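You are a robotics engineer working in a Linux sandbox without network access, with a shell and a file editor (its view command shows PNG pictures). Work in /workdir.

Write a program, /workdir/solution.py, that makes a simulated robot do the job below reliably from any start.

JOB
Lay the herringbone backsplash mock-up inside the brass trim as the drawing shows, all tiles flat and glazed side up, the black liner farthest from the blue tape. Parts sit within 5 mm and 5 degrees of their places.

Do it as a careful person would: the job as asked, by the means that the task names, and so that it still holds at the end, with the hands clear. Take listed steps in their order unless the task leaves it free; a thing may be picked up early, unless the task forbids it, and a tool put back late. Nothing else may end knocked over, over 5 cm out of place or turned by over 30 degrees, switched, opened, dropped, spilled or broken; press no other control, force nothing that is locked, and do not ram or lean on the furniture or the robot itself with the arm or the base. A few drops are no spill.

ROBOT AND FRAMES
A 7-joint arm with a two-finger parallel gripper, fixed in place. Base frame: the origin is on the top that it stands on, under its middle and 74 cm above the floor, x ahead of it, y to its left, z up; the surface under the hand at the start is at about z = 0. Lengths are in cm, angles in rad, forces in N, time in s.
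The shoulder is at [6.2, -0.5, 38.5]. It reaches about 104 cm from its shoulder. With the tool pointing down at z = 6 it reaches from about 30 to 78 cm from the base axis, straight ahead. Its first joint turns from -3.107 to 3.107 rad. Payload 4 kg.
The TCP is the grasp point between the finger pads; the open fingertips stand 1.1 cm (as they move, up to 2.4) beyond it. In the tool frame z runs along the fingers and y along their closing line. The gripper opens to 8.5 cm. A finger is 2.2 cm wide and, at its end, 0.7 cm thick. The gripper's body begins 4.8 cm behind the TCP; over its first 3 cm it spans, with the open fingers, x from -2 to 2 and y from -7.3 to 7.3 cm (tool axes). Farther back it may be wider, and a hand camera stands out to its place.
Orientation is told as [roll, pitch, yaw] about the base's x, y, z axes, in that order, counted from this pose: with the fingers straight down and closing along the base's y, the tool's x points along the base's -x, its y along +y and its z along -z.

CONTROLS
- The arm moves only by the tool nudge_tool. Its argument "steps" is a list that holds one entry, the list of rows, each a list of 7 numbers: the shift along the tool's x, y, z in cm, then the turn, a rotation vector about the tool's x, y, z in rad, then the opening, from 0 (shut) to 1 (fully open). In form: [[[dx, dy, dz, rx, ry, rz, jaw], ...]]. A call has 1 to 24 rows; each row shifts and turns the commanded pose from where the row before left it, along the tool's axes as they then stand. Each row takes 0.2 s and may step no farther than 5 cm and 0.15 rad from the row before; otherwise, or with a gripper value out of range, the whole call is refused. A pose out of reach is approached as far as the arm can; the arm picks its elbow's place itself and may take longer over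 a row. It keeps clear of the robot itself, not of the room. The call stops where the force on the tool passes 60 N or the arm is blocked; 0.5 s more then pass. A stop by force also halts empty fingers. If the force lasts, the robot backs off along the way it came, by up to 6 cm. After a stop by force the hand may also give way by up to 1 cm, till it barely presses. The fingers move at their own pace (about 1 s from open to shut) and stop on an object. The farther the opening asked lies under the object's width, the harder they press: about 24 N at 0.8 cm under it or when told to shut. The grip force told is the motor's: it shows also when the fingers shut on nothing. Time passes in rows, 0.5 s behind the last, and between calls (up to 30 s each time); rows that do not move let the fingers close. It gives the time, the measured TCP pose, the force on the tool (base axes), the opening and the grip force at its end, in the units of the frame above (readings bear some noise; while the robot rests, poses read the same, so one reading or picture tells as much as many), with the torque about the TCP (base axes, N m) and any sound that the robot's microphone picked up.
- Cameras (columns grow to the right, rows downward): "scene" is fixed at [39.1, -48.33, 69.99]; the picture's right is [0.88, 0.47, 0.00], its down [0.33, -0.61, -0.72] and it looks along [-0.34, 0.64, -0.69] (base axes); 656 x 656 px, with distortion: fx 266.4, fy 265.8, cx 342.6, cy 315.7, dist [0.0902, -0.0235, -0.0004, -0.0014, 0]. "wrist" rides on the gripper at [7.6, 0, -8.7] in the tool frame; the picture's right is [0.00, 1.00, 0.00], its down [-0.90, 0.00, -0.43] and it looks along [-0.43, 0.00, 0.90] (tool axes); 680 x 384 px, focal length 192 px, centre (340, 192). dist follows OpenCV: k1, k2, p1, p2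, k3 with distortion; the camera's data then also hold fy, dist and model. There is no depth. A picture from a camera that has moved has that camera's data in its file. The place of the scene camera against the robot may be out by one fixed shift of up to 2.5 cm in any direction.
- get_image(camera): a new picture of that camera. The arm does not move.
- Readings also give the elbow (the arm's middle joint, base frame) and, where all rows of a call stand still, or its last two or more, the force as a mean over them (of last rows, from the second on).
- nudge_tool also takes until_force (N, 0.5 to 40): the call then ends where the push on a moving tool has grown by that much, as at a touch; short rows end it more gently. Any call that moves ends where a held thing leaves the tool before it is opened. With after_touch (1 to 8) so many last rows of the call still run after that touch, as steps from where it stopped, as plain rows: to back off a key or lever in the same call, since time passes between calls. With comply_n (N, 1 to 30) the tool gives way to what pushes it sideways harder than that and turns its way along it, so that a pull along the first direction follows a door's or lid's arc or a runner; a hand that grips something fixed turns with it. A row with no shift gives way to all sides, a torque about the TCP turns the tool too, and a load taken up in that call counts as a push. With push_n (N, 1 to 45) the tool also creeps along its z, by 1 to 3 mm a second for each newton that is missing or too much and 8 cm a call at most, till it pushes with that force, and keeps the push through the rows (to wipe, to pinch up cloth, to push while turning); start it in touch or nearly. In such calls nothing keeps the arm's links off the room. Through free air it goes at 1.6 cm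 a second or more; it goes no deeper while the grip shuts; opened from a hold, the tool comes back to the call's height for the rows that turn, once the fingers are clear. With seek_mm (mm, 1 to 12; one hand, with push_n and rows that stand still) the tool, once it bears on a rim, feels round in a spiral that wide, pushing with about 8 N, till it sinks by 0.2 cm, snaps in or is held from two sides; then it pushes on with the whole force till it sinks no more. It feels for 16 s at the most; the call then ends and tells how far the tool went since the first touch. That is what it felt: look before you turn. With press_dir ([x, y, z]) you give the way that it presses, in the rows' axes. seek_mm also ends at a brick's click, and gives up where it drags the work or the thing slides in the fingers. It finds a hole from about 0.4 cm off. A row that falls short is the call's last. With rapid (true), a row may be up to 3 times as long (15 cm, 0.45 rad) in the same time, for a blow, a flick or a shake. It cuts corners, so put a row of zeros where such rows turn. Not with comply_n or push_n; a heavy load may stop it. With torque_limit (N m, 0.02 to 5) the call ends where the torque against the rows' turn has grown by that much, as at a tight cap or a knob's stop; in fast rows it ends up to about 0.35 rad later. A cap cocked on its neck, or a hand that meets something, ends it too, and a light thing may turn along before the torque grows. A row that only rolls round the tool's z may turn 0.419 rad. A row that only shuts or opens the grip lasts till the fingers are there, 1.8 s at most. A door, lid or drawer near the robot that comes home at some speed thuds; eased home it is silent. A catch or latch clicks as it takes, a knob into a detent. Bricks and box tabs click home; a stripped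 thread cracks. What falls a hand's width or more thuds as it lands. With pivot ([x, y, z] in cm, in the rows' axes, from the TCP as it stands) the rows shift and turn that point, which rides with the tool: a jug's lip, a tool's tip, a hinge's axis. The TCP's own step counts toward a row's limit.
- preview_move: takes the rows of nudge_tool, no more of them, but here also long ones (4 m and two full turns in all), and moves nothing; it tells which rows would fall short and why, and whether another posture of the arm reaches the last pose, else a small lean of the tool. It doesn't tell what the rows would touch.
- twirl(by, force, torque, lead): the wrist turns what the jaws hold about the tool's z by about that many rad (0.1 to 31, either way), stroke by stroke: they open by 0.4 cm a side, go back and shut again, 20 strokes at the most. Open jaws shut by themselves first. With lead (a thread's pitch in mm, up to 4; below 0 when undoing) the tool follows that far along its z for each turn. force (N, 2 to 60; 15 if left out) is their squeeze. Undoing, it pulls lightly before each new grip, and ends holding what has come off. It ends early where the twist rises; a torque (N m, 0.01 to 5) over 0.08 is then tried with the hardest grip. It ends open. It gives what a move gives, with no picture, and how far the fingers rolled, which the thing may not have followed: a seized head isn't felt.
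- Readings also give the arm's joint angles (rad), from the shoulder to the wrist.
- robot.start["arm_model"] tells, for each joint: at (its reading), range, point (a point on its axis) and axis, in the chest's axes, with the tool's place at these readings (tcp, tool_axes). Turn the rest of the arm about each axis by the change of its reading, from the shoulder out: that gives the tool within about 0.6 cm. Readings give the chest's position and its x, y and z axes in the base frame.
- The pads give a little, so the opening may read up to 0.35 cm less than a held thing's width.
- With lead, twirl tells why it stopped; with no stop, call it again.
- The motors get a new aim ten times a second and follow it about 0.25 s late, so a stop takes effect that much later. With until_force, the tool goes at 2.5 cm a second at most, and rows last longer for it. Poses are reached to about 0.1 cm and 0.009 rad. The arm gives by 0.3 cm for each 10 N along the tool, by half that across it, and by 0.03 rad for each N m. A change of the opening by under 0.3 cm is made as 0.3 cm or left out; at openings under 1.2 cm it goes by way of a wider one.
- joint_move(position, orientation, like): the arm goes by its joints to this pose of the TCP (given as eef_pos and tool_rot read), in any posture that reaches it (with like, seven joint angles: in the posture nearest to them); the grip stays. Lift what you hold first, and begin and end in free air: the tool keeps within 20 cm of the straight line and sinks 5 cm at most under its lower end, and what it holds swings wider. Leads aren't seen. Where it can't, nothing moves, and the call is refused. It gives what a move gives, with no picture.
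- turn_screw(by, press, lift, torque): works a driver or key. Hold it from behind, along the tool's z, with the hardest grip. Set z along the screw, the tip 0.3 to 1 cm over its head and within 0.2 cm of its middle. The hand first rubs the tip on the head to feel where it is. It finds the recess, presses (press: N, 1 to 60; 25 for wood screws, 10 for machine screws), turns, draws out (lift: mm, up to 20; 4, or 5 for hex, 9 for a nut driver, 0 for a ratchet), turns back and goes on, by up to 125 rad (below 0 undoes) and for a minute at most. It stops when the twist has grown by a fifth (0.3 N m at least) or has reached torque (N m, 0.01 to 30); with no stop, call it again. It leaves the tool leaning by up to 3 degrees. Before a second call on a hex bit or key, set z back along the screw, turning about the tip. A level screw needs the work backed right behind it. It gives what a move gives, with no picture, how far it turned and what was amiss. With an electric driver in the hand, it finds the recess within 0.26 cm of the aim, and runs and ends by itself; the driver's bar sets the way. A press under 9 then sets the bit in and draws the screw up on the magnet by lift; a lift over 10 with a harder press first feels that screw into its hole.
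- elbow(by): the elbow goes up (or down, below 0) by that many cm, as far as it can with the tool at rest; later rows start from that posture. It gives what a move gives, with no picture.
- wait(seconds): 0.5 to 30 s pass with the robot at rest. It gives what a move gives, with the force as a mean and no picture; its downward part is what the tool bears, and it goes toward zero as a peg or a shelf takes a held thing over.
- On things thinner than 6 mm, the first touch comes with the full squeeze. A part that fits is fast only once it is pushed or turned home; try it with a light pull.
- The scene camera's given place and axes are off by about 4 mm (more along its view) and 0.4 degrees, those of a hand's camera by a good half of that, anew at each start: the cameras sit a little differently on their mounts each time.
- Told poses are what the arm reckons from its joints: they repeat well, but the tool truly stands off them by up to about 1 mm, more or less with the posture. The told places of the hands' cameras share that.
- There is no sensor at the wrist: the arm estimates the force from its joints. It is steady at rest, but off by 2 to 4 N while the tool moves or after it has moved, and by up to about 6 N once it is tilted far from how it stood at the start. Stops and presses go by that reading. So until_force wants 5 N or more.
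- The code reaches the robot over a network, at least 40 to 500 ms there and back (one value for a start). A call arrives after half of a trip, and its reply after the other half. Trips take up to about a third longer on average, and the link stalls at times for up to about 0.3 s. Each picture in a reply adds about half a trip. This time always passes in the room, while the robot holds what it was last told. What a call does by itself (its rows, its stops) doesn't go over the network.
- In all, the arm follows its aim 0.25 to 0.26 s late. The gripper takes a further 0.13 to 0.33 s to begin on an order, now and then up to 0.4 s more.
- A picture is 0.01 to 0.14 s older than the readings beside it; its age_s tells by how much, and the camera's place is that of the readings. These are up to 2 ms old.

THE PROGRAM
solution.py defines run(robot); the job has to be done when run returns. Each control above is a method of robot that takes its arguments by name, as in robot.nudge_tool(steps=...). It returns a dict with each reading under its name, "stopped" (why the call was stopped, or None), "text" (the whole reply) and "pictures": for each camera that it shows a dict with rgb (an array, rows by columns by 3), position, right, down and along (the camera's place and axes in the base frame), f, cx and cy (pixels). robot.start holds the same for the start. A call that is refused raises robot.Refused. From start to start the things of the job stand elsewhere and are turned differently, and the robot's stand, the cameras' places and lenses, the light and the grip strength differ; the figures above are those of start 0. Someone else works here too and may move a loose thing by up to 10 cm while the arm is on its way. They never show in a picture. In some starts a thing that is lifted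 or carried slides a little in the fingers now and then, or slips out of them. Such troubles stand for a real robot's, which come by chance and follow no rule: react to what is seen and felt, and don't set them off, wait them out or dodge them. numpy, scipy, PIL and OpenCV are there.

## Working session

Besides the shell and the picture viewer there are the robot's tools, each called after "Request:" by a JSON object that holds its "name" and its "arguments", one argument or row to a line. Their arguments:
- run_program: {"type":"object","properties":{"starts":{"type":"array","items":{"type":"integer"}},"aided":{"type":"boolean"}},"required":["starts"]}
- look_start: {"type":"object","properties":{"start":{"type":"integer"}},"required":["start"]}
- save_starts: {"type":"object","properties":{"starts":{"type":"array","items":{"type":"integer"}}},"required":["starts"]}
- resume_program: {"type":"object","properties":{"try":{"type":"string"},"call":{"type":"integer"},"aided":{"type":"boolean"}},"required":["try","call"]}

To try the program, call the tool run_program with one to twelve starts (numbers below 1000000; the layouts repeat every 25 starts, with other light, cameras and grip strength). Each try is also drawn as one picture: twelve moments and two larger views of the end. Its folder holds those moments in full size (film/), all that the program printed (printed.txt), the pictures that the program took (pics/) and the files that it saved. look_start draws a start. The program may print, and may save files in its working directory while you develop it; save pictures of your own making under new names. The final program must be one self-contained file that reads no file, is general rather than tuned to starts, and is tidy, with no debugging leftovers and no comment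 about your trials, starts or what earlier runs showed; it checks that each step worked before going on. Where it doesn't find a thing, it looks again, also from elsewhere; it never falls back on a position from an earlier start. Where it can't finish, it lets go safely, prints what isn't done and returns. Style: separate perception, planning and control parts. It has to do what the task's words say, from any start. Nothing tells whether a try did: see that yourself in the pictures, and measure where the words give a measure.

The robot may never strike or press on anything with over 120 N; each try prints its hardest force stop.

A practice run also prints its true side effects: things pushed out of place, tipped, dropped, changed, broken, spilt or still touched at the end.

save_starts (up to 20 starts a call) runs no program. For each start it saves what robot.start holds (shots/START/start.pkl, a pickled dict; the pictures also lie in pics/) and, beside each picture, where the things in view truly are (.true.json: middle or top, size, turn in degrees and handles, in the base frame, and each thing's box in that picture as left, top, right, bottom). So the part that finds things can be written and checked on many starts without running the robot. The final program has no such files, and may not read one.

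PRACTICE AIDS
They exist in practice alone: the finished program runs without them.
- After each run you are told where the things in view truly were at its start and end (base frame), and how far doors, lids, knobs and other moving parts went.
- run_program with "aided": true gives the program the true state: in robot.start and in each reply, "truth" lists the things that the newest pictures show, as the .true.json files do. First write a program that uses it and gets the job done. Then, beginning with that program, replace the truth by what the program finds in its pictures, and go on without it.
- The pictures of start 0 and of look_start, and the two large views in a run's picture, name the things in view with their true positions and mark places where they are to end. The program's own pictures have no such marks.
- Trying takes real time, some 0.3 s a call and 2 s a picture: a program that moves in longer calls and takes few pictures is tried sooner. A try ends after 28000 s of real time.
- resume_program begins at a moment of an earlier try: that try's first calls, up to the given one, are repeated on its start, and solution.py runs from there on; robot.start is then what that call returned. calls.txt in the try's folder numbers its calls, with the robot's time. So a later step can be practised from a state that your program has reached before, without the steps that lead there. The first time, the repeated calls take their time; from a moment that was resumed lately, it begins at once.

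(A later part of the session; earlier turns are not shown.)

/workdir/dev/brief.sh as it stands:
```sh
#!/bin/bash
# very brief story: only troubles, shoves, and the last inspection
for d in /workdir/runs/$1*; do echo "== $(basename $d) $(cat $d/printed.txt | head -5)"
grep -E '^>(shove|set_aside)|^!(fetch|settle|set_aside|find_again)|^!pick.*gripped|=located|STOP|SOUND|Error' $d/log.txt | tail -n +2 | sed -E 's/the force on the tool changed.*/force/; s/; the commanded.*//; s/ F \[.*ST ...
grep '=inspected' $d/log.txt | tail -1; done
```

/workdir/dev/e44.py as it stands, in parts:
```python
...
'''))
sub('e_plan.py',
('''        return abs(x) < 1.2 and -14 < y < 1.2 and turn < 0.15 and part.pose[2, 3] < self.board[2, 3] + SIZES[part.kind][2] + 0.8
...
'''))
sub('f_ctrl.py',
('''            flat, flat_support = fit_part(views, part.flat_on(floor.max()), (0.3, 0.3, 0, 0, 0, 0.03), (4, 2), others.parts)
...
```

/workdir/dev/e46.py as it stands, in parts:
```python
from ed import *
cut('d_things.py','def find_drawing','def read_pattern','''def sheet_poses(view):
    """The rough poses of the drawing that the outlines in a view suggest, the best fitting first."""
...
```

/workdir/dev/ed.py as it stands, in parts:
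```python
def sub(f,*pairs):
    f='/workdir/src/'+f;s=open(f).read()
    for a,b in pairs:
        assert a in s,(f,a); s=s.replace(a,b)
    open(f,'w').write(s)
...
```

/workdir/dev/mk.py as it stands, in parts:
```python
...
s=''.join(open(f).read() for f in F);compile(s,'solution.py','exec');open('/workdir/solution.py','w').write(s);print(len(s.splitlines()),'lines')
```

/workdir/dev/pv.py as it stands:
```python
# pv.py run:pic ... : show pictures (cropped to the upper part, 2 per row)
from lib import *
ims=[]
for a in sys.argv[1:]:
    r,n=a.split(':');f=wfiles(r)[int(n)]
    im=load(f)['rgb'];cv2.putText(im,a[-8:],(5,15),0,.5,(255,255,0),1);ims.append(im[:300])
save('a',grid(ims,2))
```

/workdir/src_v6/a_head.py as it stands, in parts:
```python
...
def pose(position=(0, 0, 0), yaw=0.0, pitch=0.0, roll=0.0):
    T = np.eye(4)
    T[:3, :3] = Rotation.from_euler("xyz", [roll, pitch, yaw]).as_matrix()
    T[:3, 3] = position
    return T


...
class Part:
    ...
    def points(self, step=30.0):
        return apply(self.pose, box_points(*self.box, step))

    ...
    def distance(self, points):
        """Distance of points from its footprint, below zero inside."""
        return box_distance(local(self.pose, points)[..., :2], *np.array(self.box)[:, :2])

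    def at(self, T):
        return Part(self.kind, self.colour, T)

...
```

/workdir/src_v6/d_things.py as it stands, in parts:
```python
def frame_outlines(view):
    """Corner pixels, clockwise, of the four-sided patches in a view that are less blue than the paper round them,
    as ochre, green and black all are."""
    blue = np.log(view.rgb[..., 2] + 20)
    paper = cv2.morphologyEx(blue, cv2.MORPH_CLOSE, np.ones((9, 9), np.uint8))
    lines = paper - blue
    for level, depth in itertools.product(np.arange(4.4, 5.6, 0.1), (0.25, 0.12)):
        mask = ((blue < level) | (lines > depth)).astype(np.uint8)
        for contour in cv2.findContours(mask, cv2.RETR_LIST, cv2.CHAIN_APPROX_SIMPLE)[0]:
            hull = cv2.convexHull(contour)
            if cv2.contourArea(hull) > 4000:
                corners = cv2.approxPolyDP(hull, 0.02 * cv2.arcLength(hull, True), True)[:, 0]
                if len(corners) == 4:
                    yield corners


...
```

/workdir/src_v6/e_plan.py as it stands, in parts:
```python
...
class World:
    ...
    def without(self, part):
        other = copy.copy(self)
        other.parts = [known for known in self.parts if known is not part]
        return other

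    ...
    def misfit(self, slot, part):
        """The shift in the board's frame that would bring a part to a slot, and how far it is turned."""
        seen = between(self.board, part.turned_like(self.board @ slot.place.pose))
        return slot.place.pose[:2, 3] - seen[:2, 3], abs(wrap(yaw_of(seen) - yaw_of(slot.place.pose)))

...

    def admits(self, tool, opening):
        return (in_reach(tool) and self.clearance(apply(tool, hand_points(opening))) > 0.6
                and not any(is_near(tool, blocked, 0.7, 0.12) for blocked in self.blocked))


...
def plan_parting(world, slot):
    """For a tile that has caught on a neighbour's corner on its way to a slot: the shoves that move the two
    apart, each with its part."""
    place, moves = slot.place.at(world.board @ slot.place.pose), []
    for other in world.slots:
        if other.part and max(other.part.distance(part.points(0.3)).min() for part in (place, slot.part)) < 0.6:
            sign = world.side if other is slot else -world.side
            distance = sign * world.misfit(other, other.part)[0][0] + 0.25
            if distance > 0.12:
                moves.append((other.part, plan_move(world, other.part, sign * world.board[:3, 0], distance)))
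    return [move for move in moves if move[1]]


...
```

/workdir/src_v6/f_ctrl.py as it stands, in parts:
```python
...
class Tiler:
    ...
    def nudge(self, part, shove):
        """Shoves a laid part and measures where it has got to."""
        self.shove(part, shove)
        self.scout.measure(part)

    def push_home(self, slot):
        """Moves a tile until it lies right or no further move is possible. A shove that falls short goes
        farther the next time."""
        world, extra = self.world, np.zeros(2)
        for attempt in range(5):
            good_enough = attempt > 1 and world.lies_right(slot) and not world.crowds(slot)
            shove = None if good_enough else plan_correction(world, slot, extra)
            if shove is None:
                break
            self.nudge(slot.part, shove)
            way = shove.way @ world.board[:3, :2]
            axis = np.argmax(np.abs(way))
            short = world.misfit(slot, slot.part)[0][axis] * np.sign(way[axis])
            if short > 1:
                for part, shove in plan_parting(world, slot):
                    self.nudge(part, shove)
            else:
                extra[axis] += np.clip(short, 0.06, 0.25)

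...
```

```bash
cd /workdir/dev && cat > e50.py <<'EOF'
from ed import *
sub('e_plan.py',
('''    def admits(self, tool, opening):''',
'''    def may_catch(self, slot):
        """Whether a tile that is pushed towards the tape would all but touch a neighbour on its way."""
        (_, y), tile = self.misfit(slot, slot.part)[0], slot.part
        ahead = tile.at(pose(self.board[:3, 1] * (y + 0.7)) @ tile.pose).points(1)
        return y < -4 and any(other.distance(ahead).min() < 0.1 for other in self.without(tile).parts)

    def admits(self, tool, opening):'''),
('''    """For a tile that has caught on a neighbour's corner on its way to a slot: the shoves that move the two
    apart, each with its part."""''',
'''    """For a tile that catches on a neighbour's corner on its way to a slot: the shoves that move the two
    apart, each with its part."""'''))
sub('f_ctrl.py',
('''        world, extra = self.world, np.zeros(2)
        for attempt in range(5):
''','''        world, extra = self.world, np.zeros(2)
        catches = world.may_catch(slot)
        for attempt in range(5):
            for part, shove in plan_parting(world, slot) if catches else []:
                self.nudge(part, shove)
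'''),
('''            if short > 1:
                for part, shove in plan_parting(world, slot):
                    self.nudge(part, shove)
            else:
''','''            catches = short > 1
            if not catches:
'''))
EOF
python3 e50.py && cd .. && python3 dev/mk.py && python3 - <<'EOF'
import re,glob
# lane pushes: clearance statistics from the logs
for d in sorted(glob.glob('/workdir/runs/03[6-9]*')):
    L=open(d+'/log.txt').read().splitlines(); out=[]
    slot=None;last=None
    for i,l in enumerate(L):
        m=re.match(r'>push_home slot ([a-z-]+)<(\S+) (\S+)',l)
        if m:
            mm=re.match(r'=measured <(\S+) (\S+)',L[i-1])
            if not mm: continue
            sx,sy=float(m[2]),float(m[3]);x,y=float(mm[1]),float(mm[2])
            if y-sy>4:
                nxt=next(k for k in L[i+1:] if k.startswith('=measured') or k.startswith('!'))
                n=re.match(r'=measured <(\S+) (\S+)',nxt)
                out.append('%s@%.1f dx%+.2f %s'%(m[1][0]+m[1].split('-')[1][0],sx,x-sx,'ok' if n and float(n[2])-sy<1 else 'CAUGHT'))
    print(d[-12:],' | '.join(out))
EOF
```

```text
1873 lines
036_start324 gs@10.3 dx-0.45 ok | wl@5.2 dx-0.47 ok | ws@0.0 dx-0.54 ok
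036_start415 gs@10.3 dx-0.68 ok | wl@5.2 dx-0.45 ok | ws@0.0 dx-0.54 ok | gl@-7.7 dx-0.02 CAUGHT | gl@-7.7 dx-0.09 ok
036_start501 gs@10.3 dx-0.22 ok
036_start505 gl@-7.8 dx+0.21 ok | ws@-0.0 dx+0.42 ok
036_start506 gs@10.3 dx-0.41 ok | wl@5.2 dx+1.08 CAUGHT
036_start510 gl@-7.8 dx+0.39 ok | ws@-0.0 dx+0.07 ok
036_start517 gl@-7.8 dx+0.35 ok | ws@-0.0 dx+0.42 ok | gl@-2.6 dx+0.23 ok
036_start522 gs@10.3 dx-0.33 ok | wl@5.2 dx-0.12 ok | ws@0.0 dx-0.51 ok | gl@-7.7 dx-0.09 CAUGHT | gl@-7.7 dx+0.00 CAUGHT | gl@-7.7 dx-0.07 ok
037_start501 gs@10.3 dx-0.11 ok
037_start502 ws@0.0 dx-0.40 ok | gl@-7.7 dx+0.02 ok
037_start504 gl@-7.8 dx+0.30 ok | ws@-0.0 dx+0.36 ok
037_start508 gs@10.3 dx-0.52 ok | wl@5.2 dx-0.31 ok | ws@0.0 dx-0.66 ok | gl@-7.7 dx-0.37 CAUGHT | gl@-7.7 dx-0.25 ok
037_start509 gs@10.3 dx-0.48 ok | wl@5.2 dx-0.39 ok | ws@0.0 dx-0.52 ok
037_start515 gs@10.3 dx-0.54 ok | wl@5.2 dx-0.40 ok | ws@0.0 dx-0.56 ok | gl@-7.7 dx-0.10 ok
037_start522 gs@10.3 dx-0.49 ok | wl@5.2 dx-0.52 ok | ws@0.0 dx-0.50 ok | gl@-7.7 dx-0.03 ok
037_start542 gl@-7.8 dx+0.54 ok | ws@-0.0 dx+0.48 ok | gl@-2.6 dx+0.53 ok
038_start500 gs@10.3 dx-0.42 ok
038_start503 gs@10.3 dx-0.30 ok
038_start507 gs@10.3 dx-0.26 ok | wl@5.2 dx-0.38 ok | ws@0.0 dx-0.48 ok
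038_start511 gl@-7.8 dx+0.45 ok | ws@-0.0 dx+0.25 ok
038_start512 
038_start513 gs@10.3 dx-0.41 ok
038_start514 gs@10.3 dx-0.44 ok | wl@10.3 dx-0.33 ok | wl@5.2 dx-0.31 ok | ws@0.0 dx-0.41 ok
038_start533 gl@-7.8 dx+0.34 CAUGHT | gl@-7.8 dx+0.37 ok | ws@-0.0 dx+0.41 ok | wl@5.1 dx+0.37 ok | gs@10.3 dx-0.02 ok
039_start512 gl@-7.8 dx+0.27 ok | ws@-0.0 dx+0.39 ok
039_start516 gl@-7.8 dx+0.36 ok | ws@-0.0 dx+0.43 ok
039_start518 gs@10.3 dx-0.12 ok | ws@0.0 dx-0.35 ok | gl@-7.7 dx+0.01 ok
039_start519 gs@10.3 dx-0.25 ok
039_start520 gl@-7.8 dx+0.31 ok | ws@-0.0 dx+0.50 ok
039_start521 gl@-7.8 dx+0.42 ok | ws@-0.0 dx+0.56 ok
039_start523 gs@10.3 dx-0.38 ok | wl@5.2 dx-0.30 ok | ws@0.0 dx-0.45 ok | gl@-7.7 dx+0.06 CAUGHT | gl@-7.7 dx-0.13 ok
```

```bash
cd /workdir && n=$(grep -n '^>push_home' runs/038_start533/log.txt | head -1 | cut -d: -f1); sed -n "$((n-32)),$((n+45))p" runs/038_start533/log.txt | cut -c1-170
```

```text
  #41 nudge t105 2 [30.17, 6.83, 5.68] F [-0.0, -1.0, 2.0] o 5.13 j 0.0 -0.0 -0.2 1.3  
>check_load
  #42 pic 15
   fit <-0.02 0.00 -0.08|-0.0 0.6 0.0> 1.00
   fit <0.01 0.00 -0.09|-0.0 1.1 0.0> 1.00
=register <0.06 -0.03 0.00|0.0 0.0 -0.0>
=held <-0.01 0.00 1.17|-0.0 0.1 -0.0> on board <-6.89 -1.78 3.24|-0.1 0.2 179.8>
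  #43 nudge t107 5 [30.38, 6.82, 3.95] F [1.0, -1.0, 3.0] o 5.13 j -0.0 -0.0 -0.2 1.3  
>check_load
  #44 pic 16
   fit <-0.02 -0.00 -0.05|-0.0 0.3 -0.0> 0.92
   fit <0.01 0.00 -0.04|-0.0 0.5 -0.0> 0.92
=register <0.09 -0.00 0.00|0.0 0.0 -0.0>
=held <-0.01 0.00 1.17|-0.0 0.1 -0.0> on board <-6.92 -1.55 1.48|0.1 -0.2 -179.7>
  #45 nudge t110 4 [29.94, 7.28, 3.96] F [1.0, -1.0, 1.0] o 5.13 j -0.0 -0.0 -0.2 1.3  
  #46 nudge t111 1 [29.95, 7.27, 3.76] F [1.0, -2.0, 1.0] o 5.13 j -0.0 -0.0 -0.2 1.3  
>let_go
  #47 nudge t112 1 [29.95, 7.26, 3.75] F [1.0, -2.0, 2.0] o 5.97 j -0.0 -0.0 -0.2 1.3  
  #48 nudge t114 3 [29.95, 7.3, 9.82] F [-0.0, 1.0, 0.0] o 5.97 j -0.0 -0.0 -0.0 1.3  
>settle slot green-long<-7.75 -8.58 1.20|0.0 0.0 0.0>
>measure green-long<29.79 7.35 2.51|0.0 0.0 90.0>
  #49 nudge t116 2 [29.96, 7.3, 9.73] F [-0.0, 0.0, 1.0] o 8.51 j -0.0 -0.0 -0.0 1.3  
  #50 joint t117  [29.85, 6.31, 11.56] F [-0.0, 2.0, 1.0] o 8.51 j -0.0 0.0 0.1 1.3  
  #51 pic 17
=register <0.03 -0.04 0.00|0.0 0.0 -0.0>
  #52 nudge t119 2 [29.83, 6.32, 11.53] F [-0.0, 2.0, 1.0] o 8.51 j -0.0 0.0 0.1 1.3  
  #53 joint t121  [41.79, 6.35, 11.51] F [-1.0, 0.0, -0.0] o 8.51 j -0.0 0.1 0.4 1.4  
  #54 pic 18
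=register <0.04 -0.02 0.00|0.0 0.0 0.0>
   fit <0.06 -0.01 0.06|-3.9 -1.0 0.1> 1.00
   fit <0.02 -0.06 0.00|0.0 0.0 0.3> 0.70
=measured <-7.41 -2.06 1.26|-3.9 -1.0 -179.9>
>push_home slot green-long<-7.75 -8.58 1.20|0.0 0.0 0.0>
>nudge green-long<29.80 7.41 2.58|-3.9 -1.0 90.1> [-6.51, 0.34, -0.0] to <27.12 7.75 3.83|0.0 5.7 0.0> o6.0
>shove green-long<29.80 7.41 2.58|-3.9 -1.0 90.1> [-6.51, 0.34, -0.0] to <27.12 7.75 3.83|0.0 5.7 0.0> o6.0
  #55 nudge t124 2 [41.78, 6.36, 11.53] F [-2.0, 0.0, 0.0] o 6.04 j -0.0 0.1 0.4 1.4  
  #56 joint t129  [34.19, 7.38, 9.5] F [2.0, -0.0, 1.0] o 6.04 j -0.0 -0.0 0.3 -0.2  
  #57 nudge t130 2 [34.17, 7.37, 6.31] F [-0.0, -0.0, 4.0] o 6.04 j -0.0 -0.0 0.2 -0.2  
>arm_error
  #58 pic 19
=register <0.06 -0.04 0.00|0.0 0.0 -0.0>
>reach_down green-long<29.80 7.41 2.58|-3.9 -1.0 90.1> <34.18 7.35 3.83|0.0 5.7 0.0>
  #59 nudge t133 1 [34.28, 7.4, 3.7] F [1.0, 0.0, 3.0] o 6.04 j -0.0 -0.0 0.1 -0.2  
  #60 nudge t137 16 [27.22, 7.75, 3.75] F [2.0, 0.0, 1.0] o 6.04 j -0.0 -0.0 -0.1 -0.3  
  #61 nudge t139 4 [28.27, 7.76, 9.73] F [-0.0, 0.0, 1.0] o 6.04 j -0.0 -0.0 0.1 -0.2  
>measure green-long<23.29 7.75 2.58|-3.9 -1.0 90.1>
  #62 nudge t140 2 [28.23, 7.74, 9.68] F [-0.0, 0.0, 1.0] o 8.51 j -0.0 -0.0 0.1 -0.2  
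  #63 joint t145  [27.55, 13.38, 11.55] F [-0.0, -1.0, 1.0] o 8.51 j 0.0 -0.2 0.1 -1.2  
  #64 pic 20
=register <0.09 0.00 0.00|0.0 0.0 -0.0>
  #65 nudge t146 2 [27.54, 13.37, 11.55] F [-0.0, -1.0, 1.0] o 8.51 j 0.0 -0.2 0.1 -1.2  
  #66 joint t148  [22.25, 19.74, 11.51] F [2.0, 0.0, 2.0] o 8.51 j -0.0 0.1 0.1 -0.9  
  #67 pic 21
=register <0.18 0.03 0.00|0.0 0.0 -0.0>
   fit <0.21 -0.03 -0.38|2.7 4.4 2.3> 0.23
   fit <-0.17 -0.19 0.00|0.0 0.0 -0.9> 0.21
!measure Setback('a part is not where it was put')
!nudge Setback('a part is not where it was put')
!push_home Setback('a part is not where it was put')
!settle Setback('a part is not where it was put')
>find_again green-long<23.53 7.80 2.51|0.0 0.0 91.2>
>locate green-long<23.53 7.80 2.51|0.0 0.0 91.2>
  #68 nudge t151 2 [22.26, 19.73, 11.52] F [2.0, 0.0, 2.0] o 8.51 j -0.0 0.1 0.1 -0.9  
  #69 joint t153  [27.64, 13.51, 16.55] F [-2.0, 1.0, 0.0] o 8.51 j 0.0 0.0 0.3 -1.3  
  #70 pic 22
  #71 nudge t155 2 [27.61, 13.51, 16.52] F [-1.0, -0.0, 1.0] o 8.51 j 0.0 0.0 0.3 -1.3  
  #72 joint t157  [22.35, 19.77, 16.46] F [1.0, -1.0, 1.0] o 8.51 j -0.0 0.0 0.3 -0.9  
  #73 pic 23
   fit <0.20 -0.25 0.54|-0.9 1.4 1.0> 1.00
   fit <-0.12 0.04 -0.01|-1.0 1.3 0.9> 1.00
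   fit <0.32 -0.60 1.07|-0.4 1.6 1.0> 0.90
   fit <-0.11 0.34 -0.57|-1.1 1.1 0.9> 1.00
   fit <-0.26 0.68 -1.09|-1.4 0.6 3.5> 1.00
   fit <-0.01 -0.08 0.19|5.2 -1.9 2.2> 0.13
   fit <-0.01 0.03 0.06|2.4 -2.1 2.0> 0.14
   fit <-0.34 -0.34 -0.45|-0.8 2.6 3.5> 0.12
   fit <-0.28 0.61 0.21|-8.2 -3.4 3.0> 0.22
   fit <-0.13 0.02 -0.01|-2.9 1.7 1.7> 0.14
```

```bash
cd /workdir/dev && python3 pv.py 038_start533:17 038_start533:18 038_start533:19 038_start533:20; sed -n "/^>locate/,/=located/p" ../runs/038_start533/log.txt | tail -2
```

```text
   fit <0.03 0.00 0.00|0.0 0.0 -0.0> 1.00
=located True green-square<26.82 25.42 1.20|0.0 0.0 146.5>
```

View /workdir/view/a.png

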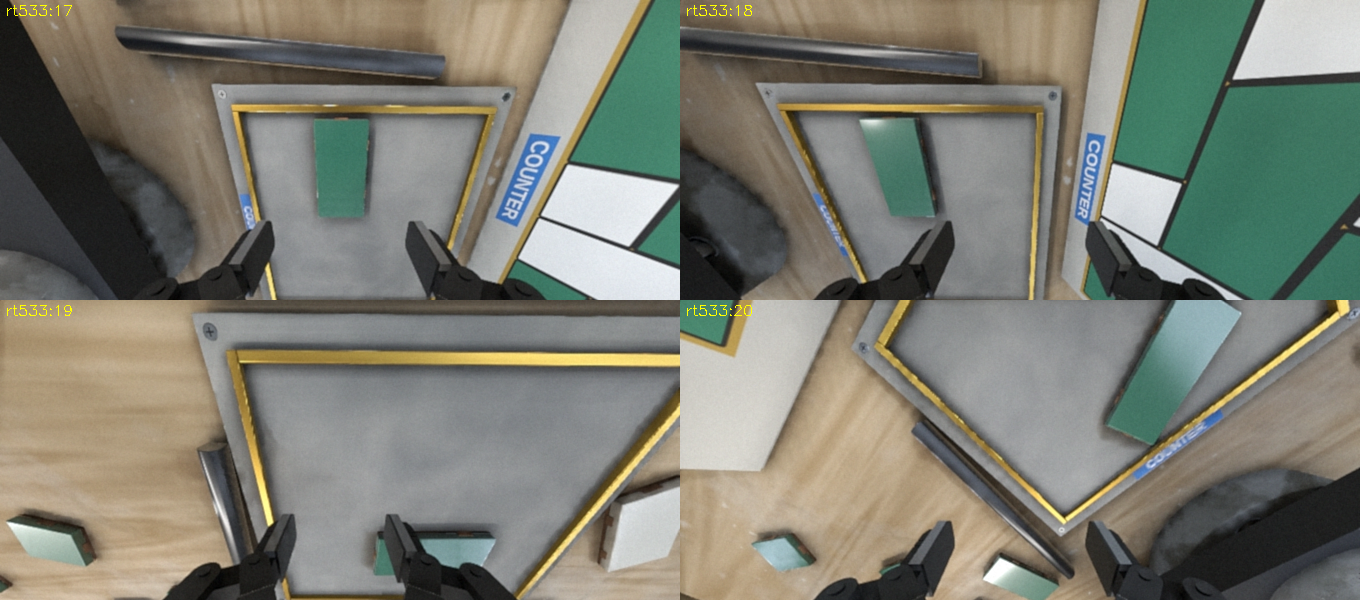

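Request:
{"name": "run_program", "arguments": {
  "starts": [615,622,602,608,618,623,640,647]
}}

```text
start 615: the program ran to its end; ended at 1178 s after 718 calls; force stops 0; side effects: none; picture: runs/040_start615/film.png
truly, at the start (base frame, cm): long tile middle [11.9, 23.9, 0.6], turned 16.0 degrees; long tile middle [8.8, 45.0, 0.6], turned -167.0 degrees; long tile middle [26.2, 26.1, 0.6], turned 1.0 degrees; long tile middle [29.1, 35.9, 0.6], turned 2.0 degrees; long tile middle [30.9, -18.5, 0.6], turned 2.0 degrees; long tile middle [14.3, -31.9, 0.6], turned -46.0 degrees; long tile middle [50.1, -22.0, 0.6], turned 34.0 degrees; long tile middle [45.2, -37.3, 0.6], turned 66.0 degrees; square tile middle [21.9, 48.9, 0.6], turned 11.0 degrees; square tile middle [33.1, 47.8, 0.6], turned -126.0 degrees; square tile middle [18.1, -48.5, 0.6], turned 162.0 degrees; square tile middle [33.5, -30.0, 0.6], turned 112.0 degrees; pencil liner middle [36.0, 17.9, 1.0], turned 8.0 degrees; tile drawing middle [63.1, 8.4, 13.3], turned -93.0 degrees; filler spreader middle [66.7, 46.9, 0.8], turned -70.0 degrees
truly, at the end (base frame, cm): long tile middle [38.8, -7.7, 1.9], turned -89.0 degrees; long tile middle [33.6, -2.4, 1.9], turned 90.0 degrees; long tile middle [23.3, 7.9, 1.9], turned 90.0 degrees; long tile middle [28.4, 2.7, 1.9], turned 90.0 degrees; long tile middle [31.0, -10.2, 1.9], turned 0.0 degrees; long tile middle [25.9, -5.0, 1.9], turned 0.0 degrees; long tile middle [31.0, 10.5, 1.9], turned 0.0 degrees; long tile middle [36.3, 5.3, 1.9], turned -180.0 degrees; square tile middle [38.8, 10.5, 1.9], turned -90.0 degrees; square tile middle [23.3, -10.2, 1.9], turned 90.0 degrees; square tile middle [38.8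, 0.0, 1.9], turned -90.0 degrees; square tile middle [23.3, 0.1, 1.9], turned -180.0 degrees; pencil liner middle [42.3, 0.0, 2.3], turned 90.0 degrees; tile drawing middle [63.1, 8.4, 13.3], turned -93.0 degrees

start 622: the program ran to its end; ended at 1031 s after 593 calls; force stops 0; side effects: none; picture: runs/040_start622/film.png
truly, at the start (base frame, cm): long tile middle [33.2, 55.8, 0.6], turned 157.0 degrees; long tile middle [3.9, 30.7, 0.6], turned -39.0 degrees; long tile middle [44.8, 21.3, 0.6], turned 4.0 degrees; long tile middle [41.5, 42.3, 0.6], turned 45.0 degrees; long tile middle [17.0, -22.9, 0.6], turned 13.0 degrees; long tile middle [25.5, -33.4, 0.6], turned -12.0 degrees; long tile middle [46.9, -23.1, 0.6], turned -102.0 degrees; long tile middle [42.9, -37.3, 0.6], turned -176.0 degrees; square tile middle [19.0, 31.4, 0.6], turned 167.0 degrees; square tile middle [19.0, 51.8, 0.6], turned -88.0 degrees; square tile middle [29.6, -18.0, 0.6], turned 179.0 degrees; square tile middle [12.1, -45.9, 0.6], turned -131.0 degrees; pencil liner middle [21.5, 18.1, 1.0], turned 16.0 degrees; tile drawing middle [63.5, 4.7, 13.3], turned -85.0 degrees
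truly, at the end (base frame, cm): long tile middle [39.0, -7.6, 1.9], turned 90.0 degrees; long tile middle [28.5, 2.7, 1.9], turned 90.0 degrees; long tile middle [23.3, 7.8, 1.9], turned 90.0 degrees; long tile middle [33.8, -2.4, 1.9], turned -90.0 degrees; long tile middle [31.0, 10.5, 1.9], turned 0.0 degrees; long tile middle [36.3, 5.3, 1.9], turned 0.0 degrees; long tile middle [25.9, -5.1, 1.9], turned 0.0 degrees; long tile middle [31.0, -10.2, 1.9], turned -180.0 degrees; square tile middle [23.3, -10.2, 1.9], turned 0.0 degrees; square tile middle [38.8, 10.5, 1.9], turned 180.0 degrees; square tile middle [23.3, 0.1, 1.9], turned -90.0 degrees; square tile middle [38.9, 0.1, 1.9], turned -90.0 degrees; pencil liner middle [42.4, 0.1, 2.3], turned -90.0 degrees; tile drawing middle [63.5, 4.7, 13.3], turned -85.0 degrees

start 602: the program ran to its end; ended at 881 s after 592 calls; force stops 0; side effects: none; picture: runs/040_start602/film.png
truly, at the start (base frame, cm): long tile middle [32.8, 12.8, 0.6], turned 127.0 degrees; long tile middle [52.7, 9.4, 0.6], turned 34.0 degrees; long tile middle [44.8, -1.5, 0.6], turned -18.0 degrees; long tile middle [61.2, -4.3, 0.6], turned 45.0 degrees; long tile middle [4.4, -22.6, 0.6], turned -45.0 degrees; long tile middle [-11.2, -26.2, 0.6], turned -61.0 degrees; long tile middle [15.1, -38.7, 0.6], turned 32.0 degrees; long tile middle [7.3, -50.7, 0.6], turned 147.0 degrees; square tile middle [40.2, 19.9, 0.6], turned 5.0 degrees; square tile middle [41.4, 31.2, 0.6], turned -10.0 degrees; square tile middle [-16.5, -47.5, 0.6], turned 128.0 degrees; square tile middle [-3.4, -44.2, 0.6], turned -71.0 degrees; pencil liner middle [32.9, -1.7, 1.0], turned -40.0 degrees; tile drawing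 middle [42.9, -46.9, 13.3], turned -130.0 degrees
truly, at the end (base frame, cm): long tile middle [25.4, -14.8, 1.9], turned -135.0 degrees; long tile middle [25.4, -29.5, 1.9], turned -135.0 degrees; long tile middle [25.5, -7.5, 1.9], turned 45.0 degrees; long tile middle [25.4, -22.2, 1.9], turned -135.0 degrees; long tile middle [32.7, -11.2, 1.9], turned -45.0 degrees; long tile middle [32.7, -18.5, 1.9], turned -45.0 degrees; long tile middle [18.1, -25.8, 1.9], turned 135.0 degrees; long tile middle [18.1, -18.5, 1.9], turned 135.0 degrees; square tile middle [12.7, -20.3, 1.9], turned -135.0 degrees; square tile middle [38.2, -16.6, 1.9], turned -135.0 degrees; square tile middle [30.9, -24.0, 1.9], turned -135.0 degrees; square tile middle [20.0, -13.0, 1.9], turned 45.0 degrees; pencil liner middle [33.3, -26.4, 2.3], turned 45.0 degrees; tile drawing middle [42.9, -46.9, 13.3], turned -130.0 degrees

start 608: the program ran to its end; ended at 924 s after 627 calls; force stops 0; side effects: none; picture: runs/040_start608/film.png
truly, at the start (base frame, cm): long tile middle [16.0, 24.5, 0.6], turned 12.0 degrees; long tile middle [11.9, 35.0, 0.6], turned 180.0 degrees; long tile middle [38.4, 25.7, 0.6], turned 157.0 degrees; long tile middle [22.8, 52.6, 0.6], turned -91.0 degrees; long tile middle [11.8, -20.4, 0.6], turned 26.0 degrees; long tile middle [29.1, -53.3, 0.6], turned -102.0 degrees; long tile middle [30.4, -21.2, 0.6], turned 30.0 degrees; long tile middle [26.7, -38.2, 0.6], turned 53.0 degrees; square tile middle [42.0, 43.4, 0.6], turned 147.0 degrees; square tile middle [28.4, 35.7, 0.6], turned -19.0 degrees; square tile middle [9.3, -40.5, 0.6], turned 120.0 degrees; square tile middle [41.1, -34.2, 0.6], turned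 103.0 degrees; pencil liner middle [25.4, 17.6, 1.0], turned -4.0 degrees; tile drawing middle [57.6, 12.1, 13.3], turned -90.0 degrees
truly, at the end (base frame, cm): long tile middle [28.5, 2.4, 1.9], turned -90.0 degrees; long tile middle [33.7, -2.7, 1.9], turned 90.0 degrees; long tile middle [23.4, 7.8, 1.9], turned -90.0 degrees; long tile middle [38.8, -7.8, 1.9], turned 90.0 degrees; long tile middle [31.1, 10.2, 1.9], turned -180.0 degrees; long tile middle [36.3, 5.0, 1.9], turned 0.0 degrees; long tile middle [31.1, -10.4, 1.9], turned 0.0 degrees; long tile middle [25.9, -5.3, 1.9], turned 180.0 degrees; square tile middle [38.9, 10.4, 1.9], turned 90.0 degrees; square tile middle [23.3, -10.4, 1.9], turned 180.0 degrees; square tile middle [38.9, -0.1, 1.9], turned -180.0 degrees; square tile middle [23.4, 0.0, 1.9], turned -90.0 degrees; pencil liner middle [42.3, -0.1, 2.3], turned 90.0 degrees; tile drawing middle [57.6, 12.1, 13.3], turned -90.0 degrees

start 618: the program ran to its end; ended at 862 s after 608 calls; force stops 0; side effects: none; picture: runs/040_start618/film.png
truly, at the start (base frame, cm): long tile middle [29.4, 16.1, 0.6], turned 116.0 degrees; long tile middle [61.7, 19.5, 0.6], turned 102.0 degrees; long tile middle [46.6, -3.9, 0.6], turned -45.0 degrees; long tile middle [48.1, 6.4, 0.6], turned -53.0 degrees; long tile middle [-1.5, -20.4, 0.6], turned -66.0 degrees; long tile middle [-20.1, -30.2, 0.6], turned -128.0 degrees; long tile middle [14.6, -35.8, 0.6], turned 163.0 degrees; long tile middle [7.1, -48.6, 0.6], turned -32.0 degrees; square tile middle [43.4, 30.3, 0.6], turned 114.0 degrees; square tile middle [62.1, 0.9, 0.6], turned 99.0 degrees; square tile middle [-10.5, -49.2, 0.6], turned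 -103.0 degrees; square tile middle [-8.6, -34.0, 0.6], turned -25.0 degrees; pencil liner middle [30.9, 1.7, 1.0], turned 134.0 degrees
truly, at the end (base frame, cm): long tile middle [25.4, -22.1, 1.9], turned -135.0 degrees; long tile middle [25.5, -29.5, 1.9], turned -135.0 degrees; long tile middle [25.5, -7.4, 1.9], turned 45.0 degrees; long tile middle [25.4, -14.9, 1.9], turned 45.0 degrees; long tile middle [32.7, -11.2, 1.9], turned -45.0 degrees; long tile middle [32.7, -18.5, 1.9], turned -45.0 degrees; long tile middle [18.1, -25.8, 1.9], turned 135.0 degrees; long tile middle [18.1, -18.5, 1.9], turned -45.0 degrees; square tile middle [38.2, -16.7, 1.9], turned 45.0 degrees; square tile middle [12.6, -20.3, 1.9], turned -45.0 degrees; square tile middle [30.9, -23.9, 1.9], turned -45.0 degrees; square tile middle [20.0, -12.9, 1.9], turned 135.0 degrees; pencil liner middle [33.4, -26.3, 2.3], turned -135.0 degrees; tile drawing middle [51.6, -36.3, 13.3], turned -123.0 degrees

start 623: the program ran to its end; ended at 935 s after 632 calls; force stops 0; side effects: none; picture: runs/040_start623/film.png
truly, at the start (base frame, cm): long tile middle [22.9, 26.7, 0.6], turned -1.0 degrees; long tile middle [9.5, 24.7, 0.6], turned 133.0 degrees; long tile middle [40.2, 25.4, 0.6], turned 14.0 degrees; long tile middle [43.1, 38.9, 0.6], turned 102.0 degrees; long tile middle [16.1, -19.7, 0.6], turned 16.0 degrees; long tile middle [22.4, -51.2, 0.6], turned -5.0 degrees; long tile middle [41.6, -45.0, 0.6], turned -153.0 degrees; long tile middle [42.8, -23.2, 0.6], turned -100.0 degrees; square tile middle [14.3, 34.9, 0.6], turned -104.0 degrees; square tile middle [32.8, 35.1, 0.6], turned -147.0 degrees; square tile middle [14.8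, -39.6, 0.6], turned 144.0 degrees; square tile middle [32.8, -21.4, 0.6], turned -7.0 degrees; pencil liner middle [32.0, 19.2, 1.0], turned 0.0 degrees; tile drawing middle [64.5, 4.5, 13.3], turned -94.0 degrees
truly, at the end (base frame, cm): long tile middle [28.6, 2.7, 1.9], turned 90.0 degrees; long tile middle [39.0, -7.7, 1.9], turned -90.0 degrees; long tile middle [23.3, 7.9, 1.9], turned 90.0 degrees; long tile middle [33.7, -2.5, 1.9], turned -90.0 degrees; long tile middle [31.2, -10.2, 1.9], turned 0.0 degrees; long tile middle [36.3, 5.3, 1.9], turned 0.0 degrees; long tile middle [25.9, -5.0, 1.9], turned -180.0 degrees; long tile middle [31.0, 10.5, 1.9], turned 0.0 degrees; square tile middle [38.8, 10.5, 1.9], turned -180.0 degrees; square tile middle [23.4, -10.2, 1.9], turned -90.0 degrees; square tile middle [38.9, 0.2, 1.9], turned -180.0 degrees; square tile middle [23.3, 0.1, 1.9], turned 0.0 degrees; pencil liner middle [42.4, 0.1, 2.3], turned -90.0 degrees; tile drawing middle [64.5, 4.5, 13.3], turned -94.0 degrees

start 640: the program ran to its end; ended at 907 s after 597 calls; force stops 0; side effects: none; picture: runs/040_start640/film.png
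truly, at the start (base frame, cm): long tile middle [11.9, 23.9, 0.6], turned 16.0 degrees; long tile middle [8.8, 45.0, 0.6], turned -167.0 degrees; long tile middle [26.2, 26.1, 0.6], turned 1.0 degrees; long tile middle [29.1, 35.9, 0.6], turned 2.0 degrees; long tile middle [30.9, -18.5, 0.6], turned 2.0 degrees; long tile middle [14.3, -31.9, 0.6], turned -46.0 degrees; long tile middle [50.1, -22.0, 0.6], turned 34.0 degrees; long tile middle [45.2, -37.3, 0.6], turned 66.0 degrees; square tile middle [21.9, 48.9, 0.6], turned 11.0 degrees; square tile middle [33.1, 47.8, 0.6], turned -126.0 degrees; square tile middle [18.1, -48.5, 0.6], turned 162.0 degrees; square tile middle [33.5, -30.0, 0.6], turned 112.0 degrees; pencil liner middle [36.0, 17.9, 1.0], turned 8.0 degrees; filler spreader middle [66.7, 46.9, 0.8], turned -70.0 degrees; tile drawing middle [63.1, 8.4, 13.3], turned -93.0 degrees
truly, at the end (base frame, cm): long tile middle [38.9, -7.7, 1.9], turned 90.0 degrees; long tile middle [33.7, -2.4, 1.9], turned 90.0 degrees; long tile middle [23.3, 7.8, 1.9], turned 90.0 degrees; long tile middle [28.5, 2.7, 1.9], turned 90.0 degrees; long tile middle [31.1, -10.2, 1.9], turned 0.0 degrees; long tile middle [25.9, -5.1, 1.9], turned 0.0 degrees; long tile middle [31.0, 10.5, 1.9], turned 0.0 degrees; long tile middle [36.2, 5.3, 1.9], turned 180.0 degrees; square tile middle [38.8, 10.4, 1.9], turned -90.0 degrees; square tile middle [23.3, -10.3, 1.9], turned 90.0 degrees; square tile middle [38.9, 0.1, 1.9], turned -90.0 degrees; square tile middle [23.3, 0.1, 1.9], turned -180.0 degrees; pencil liner middle [42.4, 0.0, 2.3], turned -90.0 degrees; tile drawing middle [63.1, 8.4, 13.3], turned -93.0 degrees

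start 647: the program ran to its end; ended at 768 s after 548 calls; force stops 0; side effects: none; picture: runs/040_start647/film.png
truly, at the start (base frame, cm): long tile middle [33.2, 55.8, 0.6], turned 157.0 degrees; long tile middle [3.9, 30.7, 0.6], turned -39.0 degrees; long tile middle [44.8, 21.3, 0.6], turned 4.0 degrees; long tile middle [41.5, 42.3, 0.6], turned 45.0 degrees; long tile middle [17.0, -22.9, 0.6], turned 13.0 degrees; long tile middle [25.5, -33.4, 0.6], turned -12.0 degrees; long tile middle [46.9, -23.1, 0.6], turned -102.0 degrees; long tile middle [42.9, -37.3, 0.6], turned -176.0 degrees; square tile middle [19.0, 31.4, 0.6], turned 167.0 degrees; square tile middle [19.0, 51.8, 0.6], turned -88.0 degrees; square tile middle [29.6, -18.0, 0.6], turned 179.0 degrees; square tile middle [12.1, -45.9, 0.6], turned -131.0 degrees; pencil liner middle [21.5, 18.1, 1.0], turned 16.0 degrees
truly, at the end (base frame, cm): long tile middle [38.9, -7.7, 1.9], turned 90.0 degrees; long tile middle [28.5, 2.7, 1.9], turned -90.0 degrees; long tile middle [23.3, 7.9, 1.9], turned 90.0 degrees; long tile middle [33.6, -2.4, 1.9], turned -90.0 degrees; long tile middle [31.0, 10.5, 1.9], turned 0.0 degrees; long tile middle [36.3, 5.3, 1.9], turned 0.0 degrees; long tile middle [25.9, -5.0, 1.9], turned 0.0 degrees; long tile middle [31.1, -10.2, 1.9], turned -180.0 degrees; square tile middle [23.3, -10.2, 1.9], turned 0.0 degrees; square tile middle [38.8, 10.5, 1.9], turned 180.0 degrees; square tile middle [23.3, 0.1, 1.9], turned -90.0 degrees; square tile middle [38.8, 0.1, 1.9], turned -90.0 degrees; pencil liner middle [42.3, 0.1, 2.3], turned -90.0 degrees; tile drawing middle [63.5, 4.7, 13.3], turned -85.0 degrees
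```

```bash
cd /workdir && dev/brief.sh 040 200
```

```text
== 040_start602 
shove green-square [-2.93, 2.74, 0.0];shove green-square [-0.08, -0.14, 0.0];shove white-long [-2.17, 2.11, 0.0];shove white-square [-4.4, 3.97, 0.0];shove white-square [-0.16, -0.1, 0.0];shove green-long [-3.27, 3.16, 0.0];shove green-long [-1.43, 1.32, 0.0];shove green-long [-0.17, 0.15, 0.0];shove white-long [-0.17, -0.09, 0.0];>set_aside;shove white-long [-0.18, -0.1, 0.0];shove green-square [-0.47, 0.26, 0.0];>set_aside;#572 nudge t841 14 [27.04, -32.9, 5.67] STOP row 10: force;#578 nudge t850 14 [39.79, -20.16, 5.66] STOP row 11: force
=inspected 0.07,-0.14 0.15,-0.11 0.07,-0.13 -0.00,-0.13 -0.07,-0.19 0.05,-0.13 0.12,-0.08 0.11,-0.06 0.08,-0.08 0.05,-0.10 0.00,-0.13 -0.05,-0.09 0.07,-0.09
== 040_start608 
shove green-square [-5.6, -0.6, 0.0];shove green-square [0.11, -0.37, 0.0];shove white-long [-4.54, -0.33, 0.0];shove white-long [0.07, -0.23, 0.0];shove white-square [-7.62, -0.6, 0.0];shove white-square [0.09, -0.33, 0.0];shove green-long [-6.04, -0.14, 0.0];shove green-long [-2.09, -0.19, 0.0];shove green-long [-0.17, -0.05, 0.0];shove white-square [-0.05, -0.18, 0.0];shove white-long [-0.03, -0.18, 0.0];>set_aside;shove white-long [-0.05, -0.17, 0.0];=located True black-liner<25.46 17.60 2.00|0.0 0.0 176.0>;>set_aside;#607 nudge t886 14 [42.47, -8.95, 5.68] STOP row 10: force;#613 nudge t895 14 [42.41, 9.01, 5.68] STOP row 11: force
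=inspected 0.12,-0.18 0.17,-0.12 0.12,-0.13 -0.00,-0.09 -0.08,-0.13 0.10,-0.07 0.12,-0.05 0.13,-0.04 0.09,0.04 0.07,-0.02 0.03,-0.01 -0.08,0.08 0.07,0.03
== 040_start615 
shove green-long [-6.55, 0.31, -0.0];!fetch ('a part has been moved');=located True white-square<28.22 -33.31 1.20|0.0 0.0 25.8>;shove white-square [-7.54, 0.53, -0.0];shove white-square [0.04, 0.3, 0.0];#168 joint t312  [43.48, -18.88, 7.06] STOP the held thing left the tool;!fetch ('a part slipped out of the fingers');=located True white-long<44.96 -19.58 1.20|0.0 0.0 26.8>;shove green-long [-2.47, -0.06, 0.0];shove white-long [-4.6, 0.41, -0.0];shove white-long [0.05, 0.15, 0.0];shove white-long [0.0, 0.35, 0.0];shove green-square [-0.0, -0.31, 0.0];shove green-square [-5.33, 0.19, -0.0];shove green-square [0.29, -0.01, 0.0];=located True white-long<30.79 -18.46 1.20|0.0 0.0 1.4>;shove white-long [0.06, -2.6, 0.0];#500 nudge t848 2 [31.06, -20.98, 7.43] STOP row 2: the held thing left the tool;!fetch ('a part slipped out of the fingers');=located True white-long<31.09 -20.87 1.20|0.0 0.0 1.0>;shove white-long [-0.05, 0.18, -0.0];shove white-long [-0.22, -0.03, 0.0];shove white-square [-0.2, 0.04, -0.0];shove white-square [0.31, 0.05, 0.0];>set_aside;#698 nudge t1137 14 [42.4, -9.19, 5.73] STOP row 10: force;#704 nudge t1147 14 [42.37, 8.83, 5.75] STOP row 10: force
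=inspected -0.19,-0.21 -0.13,-0.16 -0.18,-0.12 -0.13,-0.15 -0.09,-0.15 -0.03,-0.20 -0.19,-0.06 -0.14,-0.00 -0.08,-0.13 -0.03,-0.13 -0.01,-0.12 0.09,-0.04 0.06,-0.04
== 040_start618 
shove green-square [-3.07, 2.83, 0.0];shove green-square [-0.1, -0.18, 0.0];#126 nudge t188 2 [7.06, -48.66, 7.06] STOP row 2: the held thing left the tool;!fetch ('a part slipped out of the fingers');=located True white-long<7.10 -48.60 1.20|0.0 0.0 148.1>;shove white-long [-2.26, 1.79, 0.0];shove white-long [-0.08, -0.15, 0.0];shove white-square [-4.51, 3.95, 0.0];shove white-square [-0.08, -0.15, 0.0];shove green-long [-3.3, 3.0, 0.0];shove green-long [-1.51, 1.24, 0.0];shove white-square [-0.2, 0.11, 0.0];shove white-long [-0.16, -0.11, 0.0];>set_aside;shove white-long [-0.09, -0.17, 0.0];#588 nudge t824 14 [27.31, -32.73, 5.66] STOP row 11: force;#594 nudge t832 14 [40.03, -20.02, 5.68] STOP row 10: force
=inspected 0.14,-0.16 0.15,-0.11 0.12,-0.13 -0.06,-0.15 -0.14,-0.18 0.08,-0.13 0.08,-0.09 0.08,-0.01 0.03,-0.10 0.02,-0.09 0.02,-0.09 -0.02,-0.03 -0.02,-0.08
== 040_start622 
shove green-long [-6.53, 0.38, -0.0];shove white-square [-7.65, 0.33, -0.0];shove white-square [0.06, 0.21, 0.0];shove green-long [-2.06, 0.22, -0.0];shove white-long [-4.63, 0.48, -0.0];shove white-long [0.06, 0.19, 0.0];shove white-long [-0.0, 0.45, 0.0];shove green-square [0.0, -0.28, 0.0];shove green-square [-5.54, 0.07, -0.0];shove green-square [-0.2, -0.06, 0.0];shove green-long [-0.07, 0.23, -0.0];shove white-long [-0.15, 0.05, -0.0];shove white-square [-0.21, -0.06, 0.0];#573 nudge t988 14 [42.45, 9.07, 5.66] STOP row 10: force;#579 nudge t998 14 [42.48, -8.91, 5.66] STOP row 9: force
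=inspected -0.13,-0.21 -0.05,-0.14 -0.18,-0.13 -0.06,-0.11 -0.05,-0.11 0.01,-0.19 -0.16,-0.05 -0.15,0.00 -0.09,0.02 -0.02,-0.11 -0.09,0.04 -0.00,0.10 -0.06,0.04
== 040_start623 
shove green-long [-6.5, 0.37, -0.0];shove green-long [0.06, 0.2, 0.0];shove white-square [-7.64, 0.44, -0.0];shove green-long [-2.52, 0.08, -0.0];shove white-long [-4.78, 0.58, -0.0];shove white-long [0.07, 0.24, 0.0];shove white-long [0.0, 0.46, 0.0];shove green-square [-5.09, 0.14, -0.0];>set_aside;shove white-long [0.0, 0.26, 0.0];#456 joint t675  [14.76, -39.62, 7.53] STOP the held thing left the tool;!fetch ('a part slipped out of the fingers');=located True white-square<16.55 -37.60 1.20|0.0 0.0 37.8>;shove green-long [0.0, -0.3, 0.0];>set_aside;#606 nudge t888 14 [42.42, 9.0, 5.66] STOP row 10: force;#612 nudge t897 14 [42.49, -8.94, 5.68] STOP row 10: force
=inspected -0.25,-0.20 -0.14,-0.13 -0.19,-0.13 -0.07,-0.07 -0.10,-0.10 -0.01,-0.12 -0.18,-0.03 -0.16,0.02 -0.05,-0.01! 0.00,0.03 -0.11,0.01 0.07,0.14 -0.05,0.02
== 040_start640 
shove green-long [-6.41, 0.51, -0.0];shove green-long [0.05, 0.16, 0.0];shove white-square [-7.45, 0.46, -0.0];shove green-long [-2.43, -0.07, 0.0];shove white-long [-4.47, 0.45, -0.0];shove white-long [0.05, 0.16, 0.0];shove white-long [-0.0, 0.45, 0.0];shove green-square [0.0, -0.23, 0.0];shove green-square [-5.42, 0.21, -0.0];shove green-square [0.05, 0.16, 0.0];shove green-long [0.05, 0.17, 0.0];=located True white-long<30.80 -18.51 1.20|0.0 0.0 1.8>;shove white-long [0.08, -2.6, 0.0];shove white-long [0.04, 0.26, 0.0];>set_aside;#577 nudge t868 14 [42.4, 8.96, 5.66] STOP row 10: force;#583 nudge t877 14 [42.4, -9.01, 5.68] STOP row 10: force
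=inspected -0.16,-0.23 -0.05,-0.12 -0.18,-0.14 -0.03,-0.13 -0.04,-0.12 0.04,-0.21 -0.14,-0.06 -0.13,-0.08 -0.14,-0.05 -0.02,-0.08 -0.04,0.00 0.08,0.07 -0.01,-0.02
== 040_start647 
shove green-long [-6.54, 0.32, -0.0];shove green-long [0.05, 0.16, 0.0];shove white-square [-7.44, 0.43, -0.0];shove green-long [-2.43, 0.07, -0.0];shove white-long [-4.57, 0.42, -0.0];shove white-long [-0.0, 0.48, 0.0];shove green-square [0.0, -0.29, 0.0];shove green-square [-5.39, 0.08, -0.0];shove white-long [0.05, 0.17, 0.0];shove white-square [-0.16, -0.01, 0.0];#528 nudge t729 14 [42.12, 9.1, 5.65] STOP row 10: force;#534 nudge t738 14 [42.26, -8.9, 5.63] STOP row 10: force
=inspected -0.20,-0.22 -0.11,-0.14 -0.18,-0.15 -0.06,-0.13 -0.09,-0.14 -0.02,-0.18 -0.17,-0.09 -0.14,-0.05 -0.08,-0.09 -0.04,-0.06 -0.04,-0.10 0.06,0.02 -0.05,-0.08
```

```bash
cd /workdir && python3 - <<'EOF'
import re,glob,os,collections
n=collections.Counter();ev=[]
for d in sorted(glob.glob('/workdir/runs/0*')):
    f=d+'/log.txt'
    if not os.path.exists(f): continue
    cur=None;txt=open(f).read()
    fault='FAULT' in txt or 'fault' in txt
    for l in txt.splitlines():
        m=re.match(r'>pick ([a-z]+-[a-z]+)',l)
        if m: cur=m[1].split('-')[1]
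        if l.startswith('=held') and 'on board' not in l and not fault: n[cur]+=1
        if l.startswith(('!fetch','!set_aside')) and 'slipped' in l and not fault:
            n[cur+' slip']+=1
            if cur=='liner': ev.append(os.path.basename(d))
print(n,ev)
EOF
```

```text
Counter({'long': 744, 'square': 345, 'liner': 127, 'long slip': 38, 'square slip': 20, 'liner slip': 1}) ['033_start410']
```

```bash
cd /workdir/dev && cat > e51.py <<'EOF'
from ed import *
sub('d_things.py',('np.arange(4.4, 5.6, 0.1)','np.arange(3.9, 5.6, 0.1)'))
EOF
python3 e51.py && cd .. && python3 dev/mk.py && cd dev && time python3 t35.py 2>&1 | tail -15
```

```text
1873 lines
43
plain 0  20s
blur1 0  21s
cool 0  16s
warm 0  17s
dark 0  17s
bright 0  19s
blur1.5 6 512 502 506 505 307 320 16s
green 1 512 15s
pink 0  16s
vdark 1 307 11s
real	2m50.136s
user	2m49.932s
sys	0m9.054s
```

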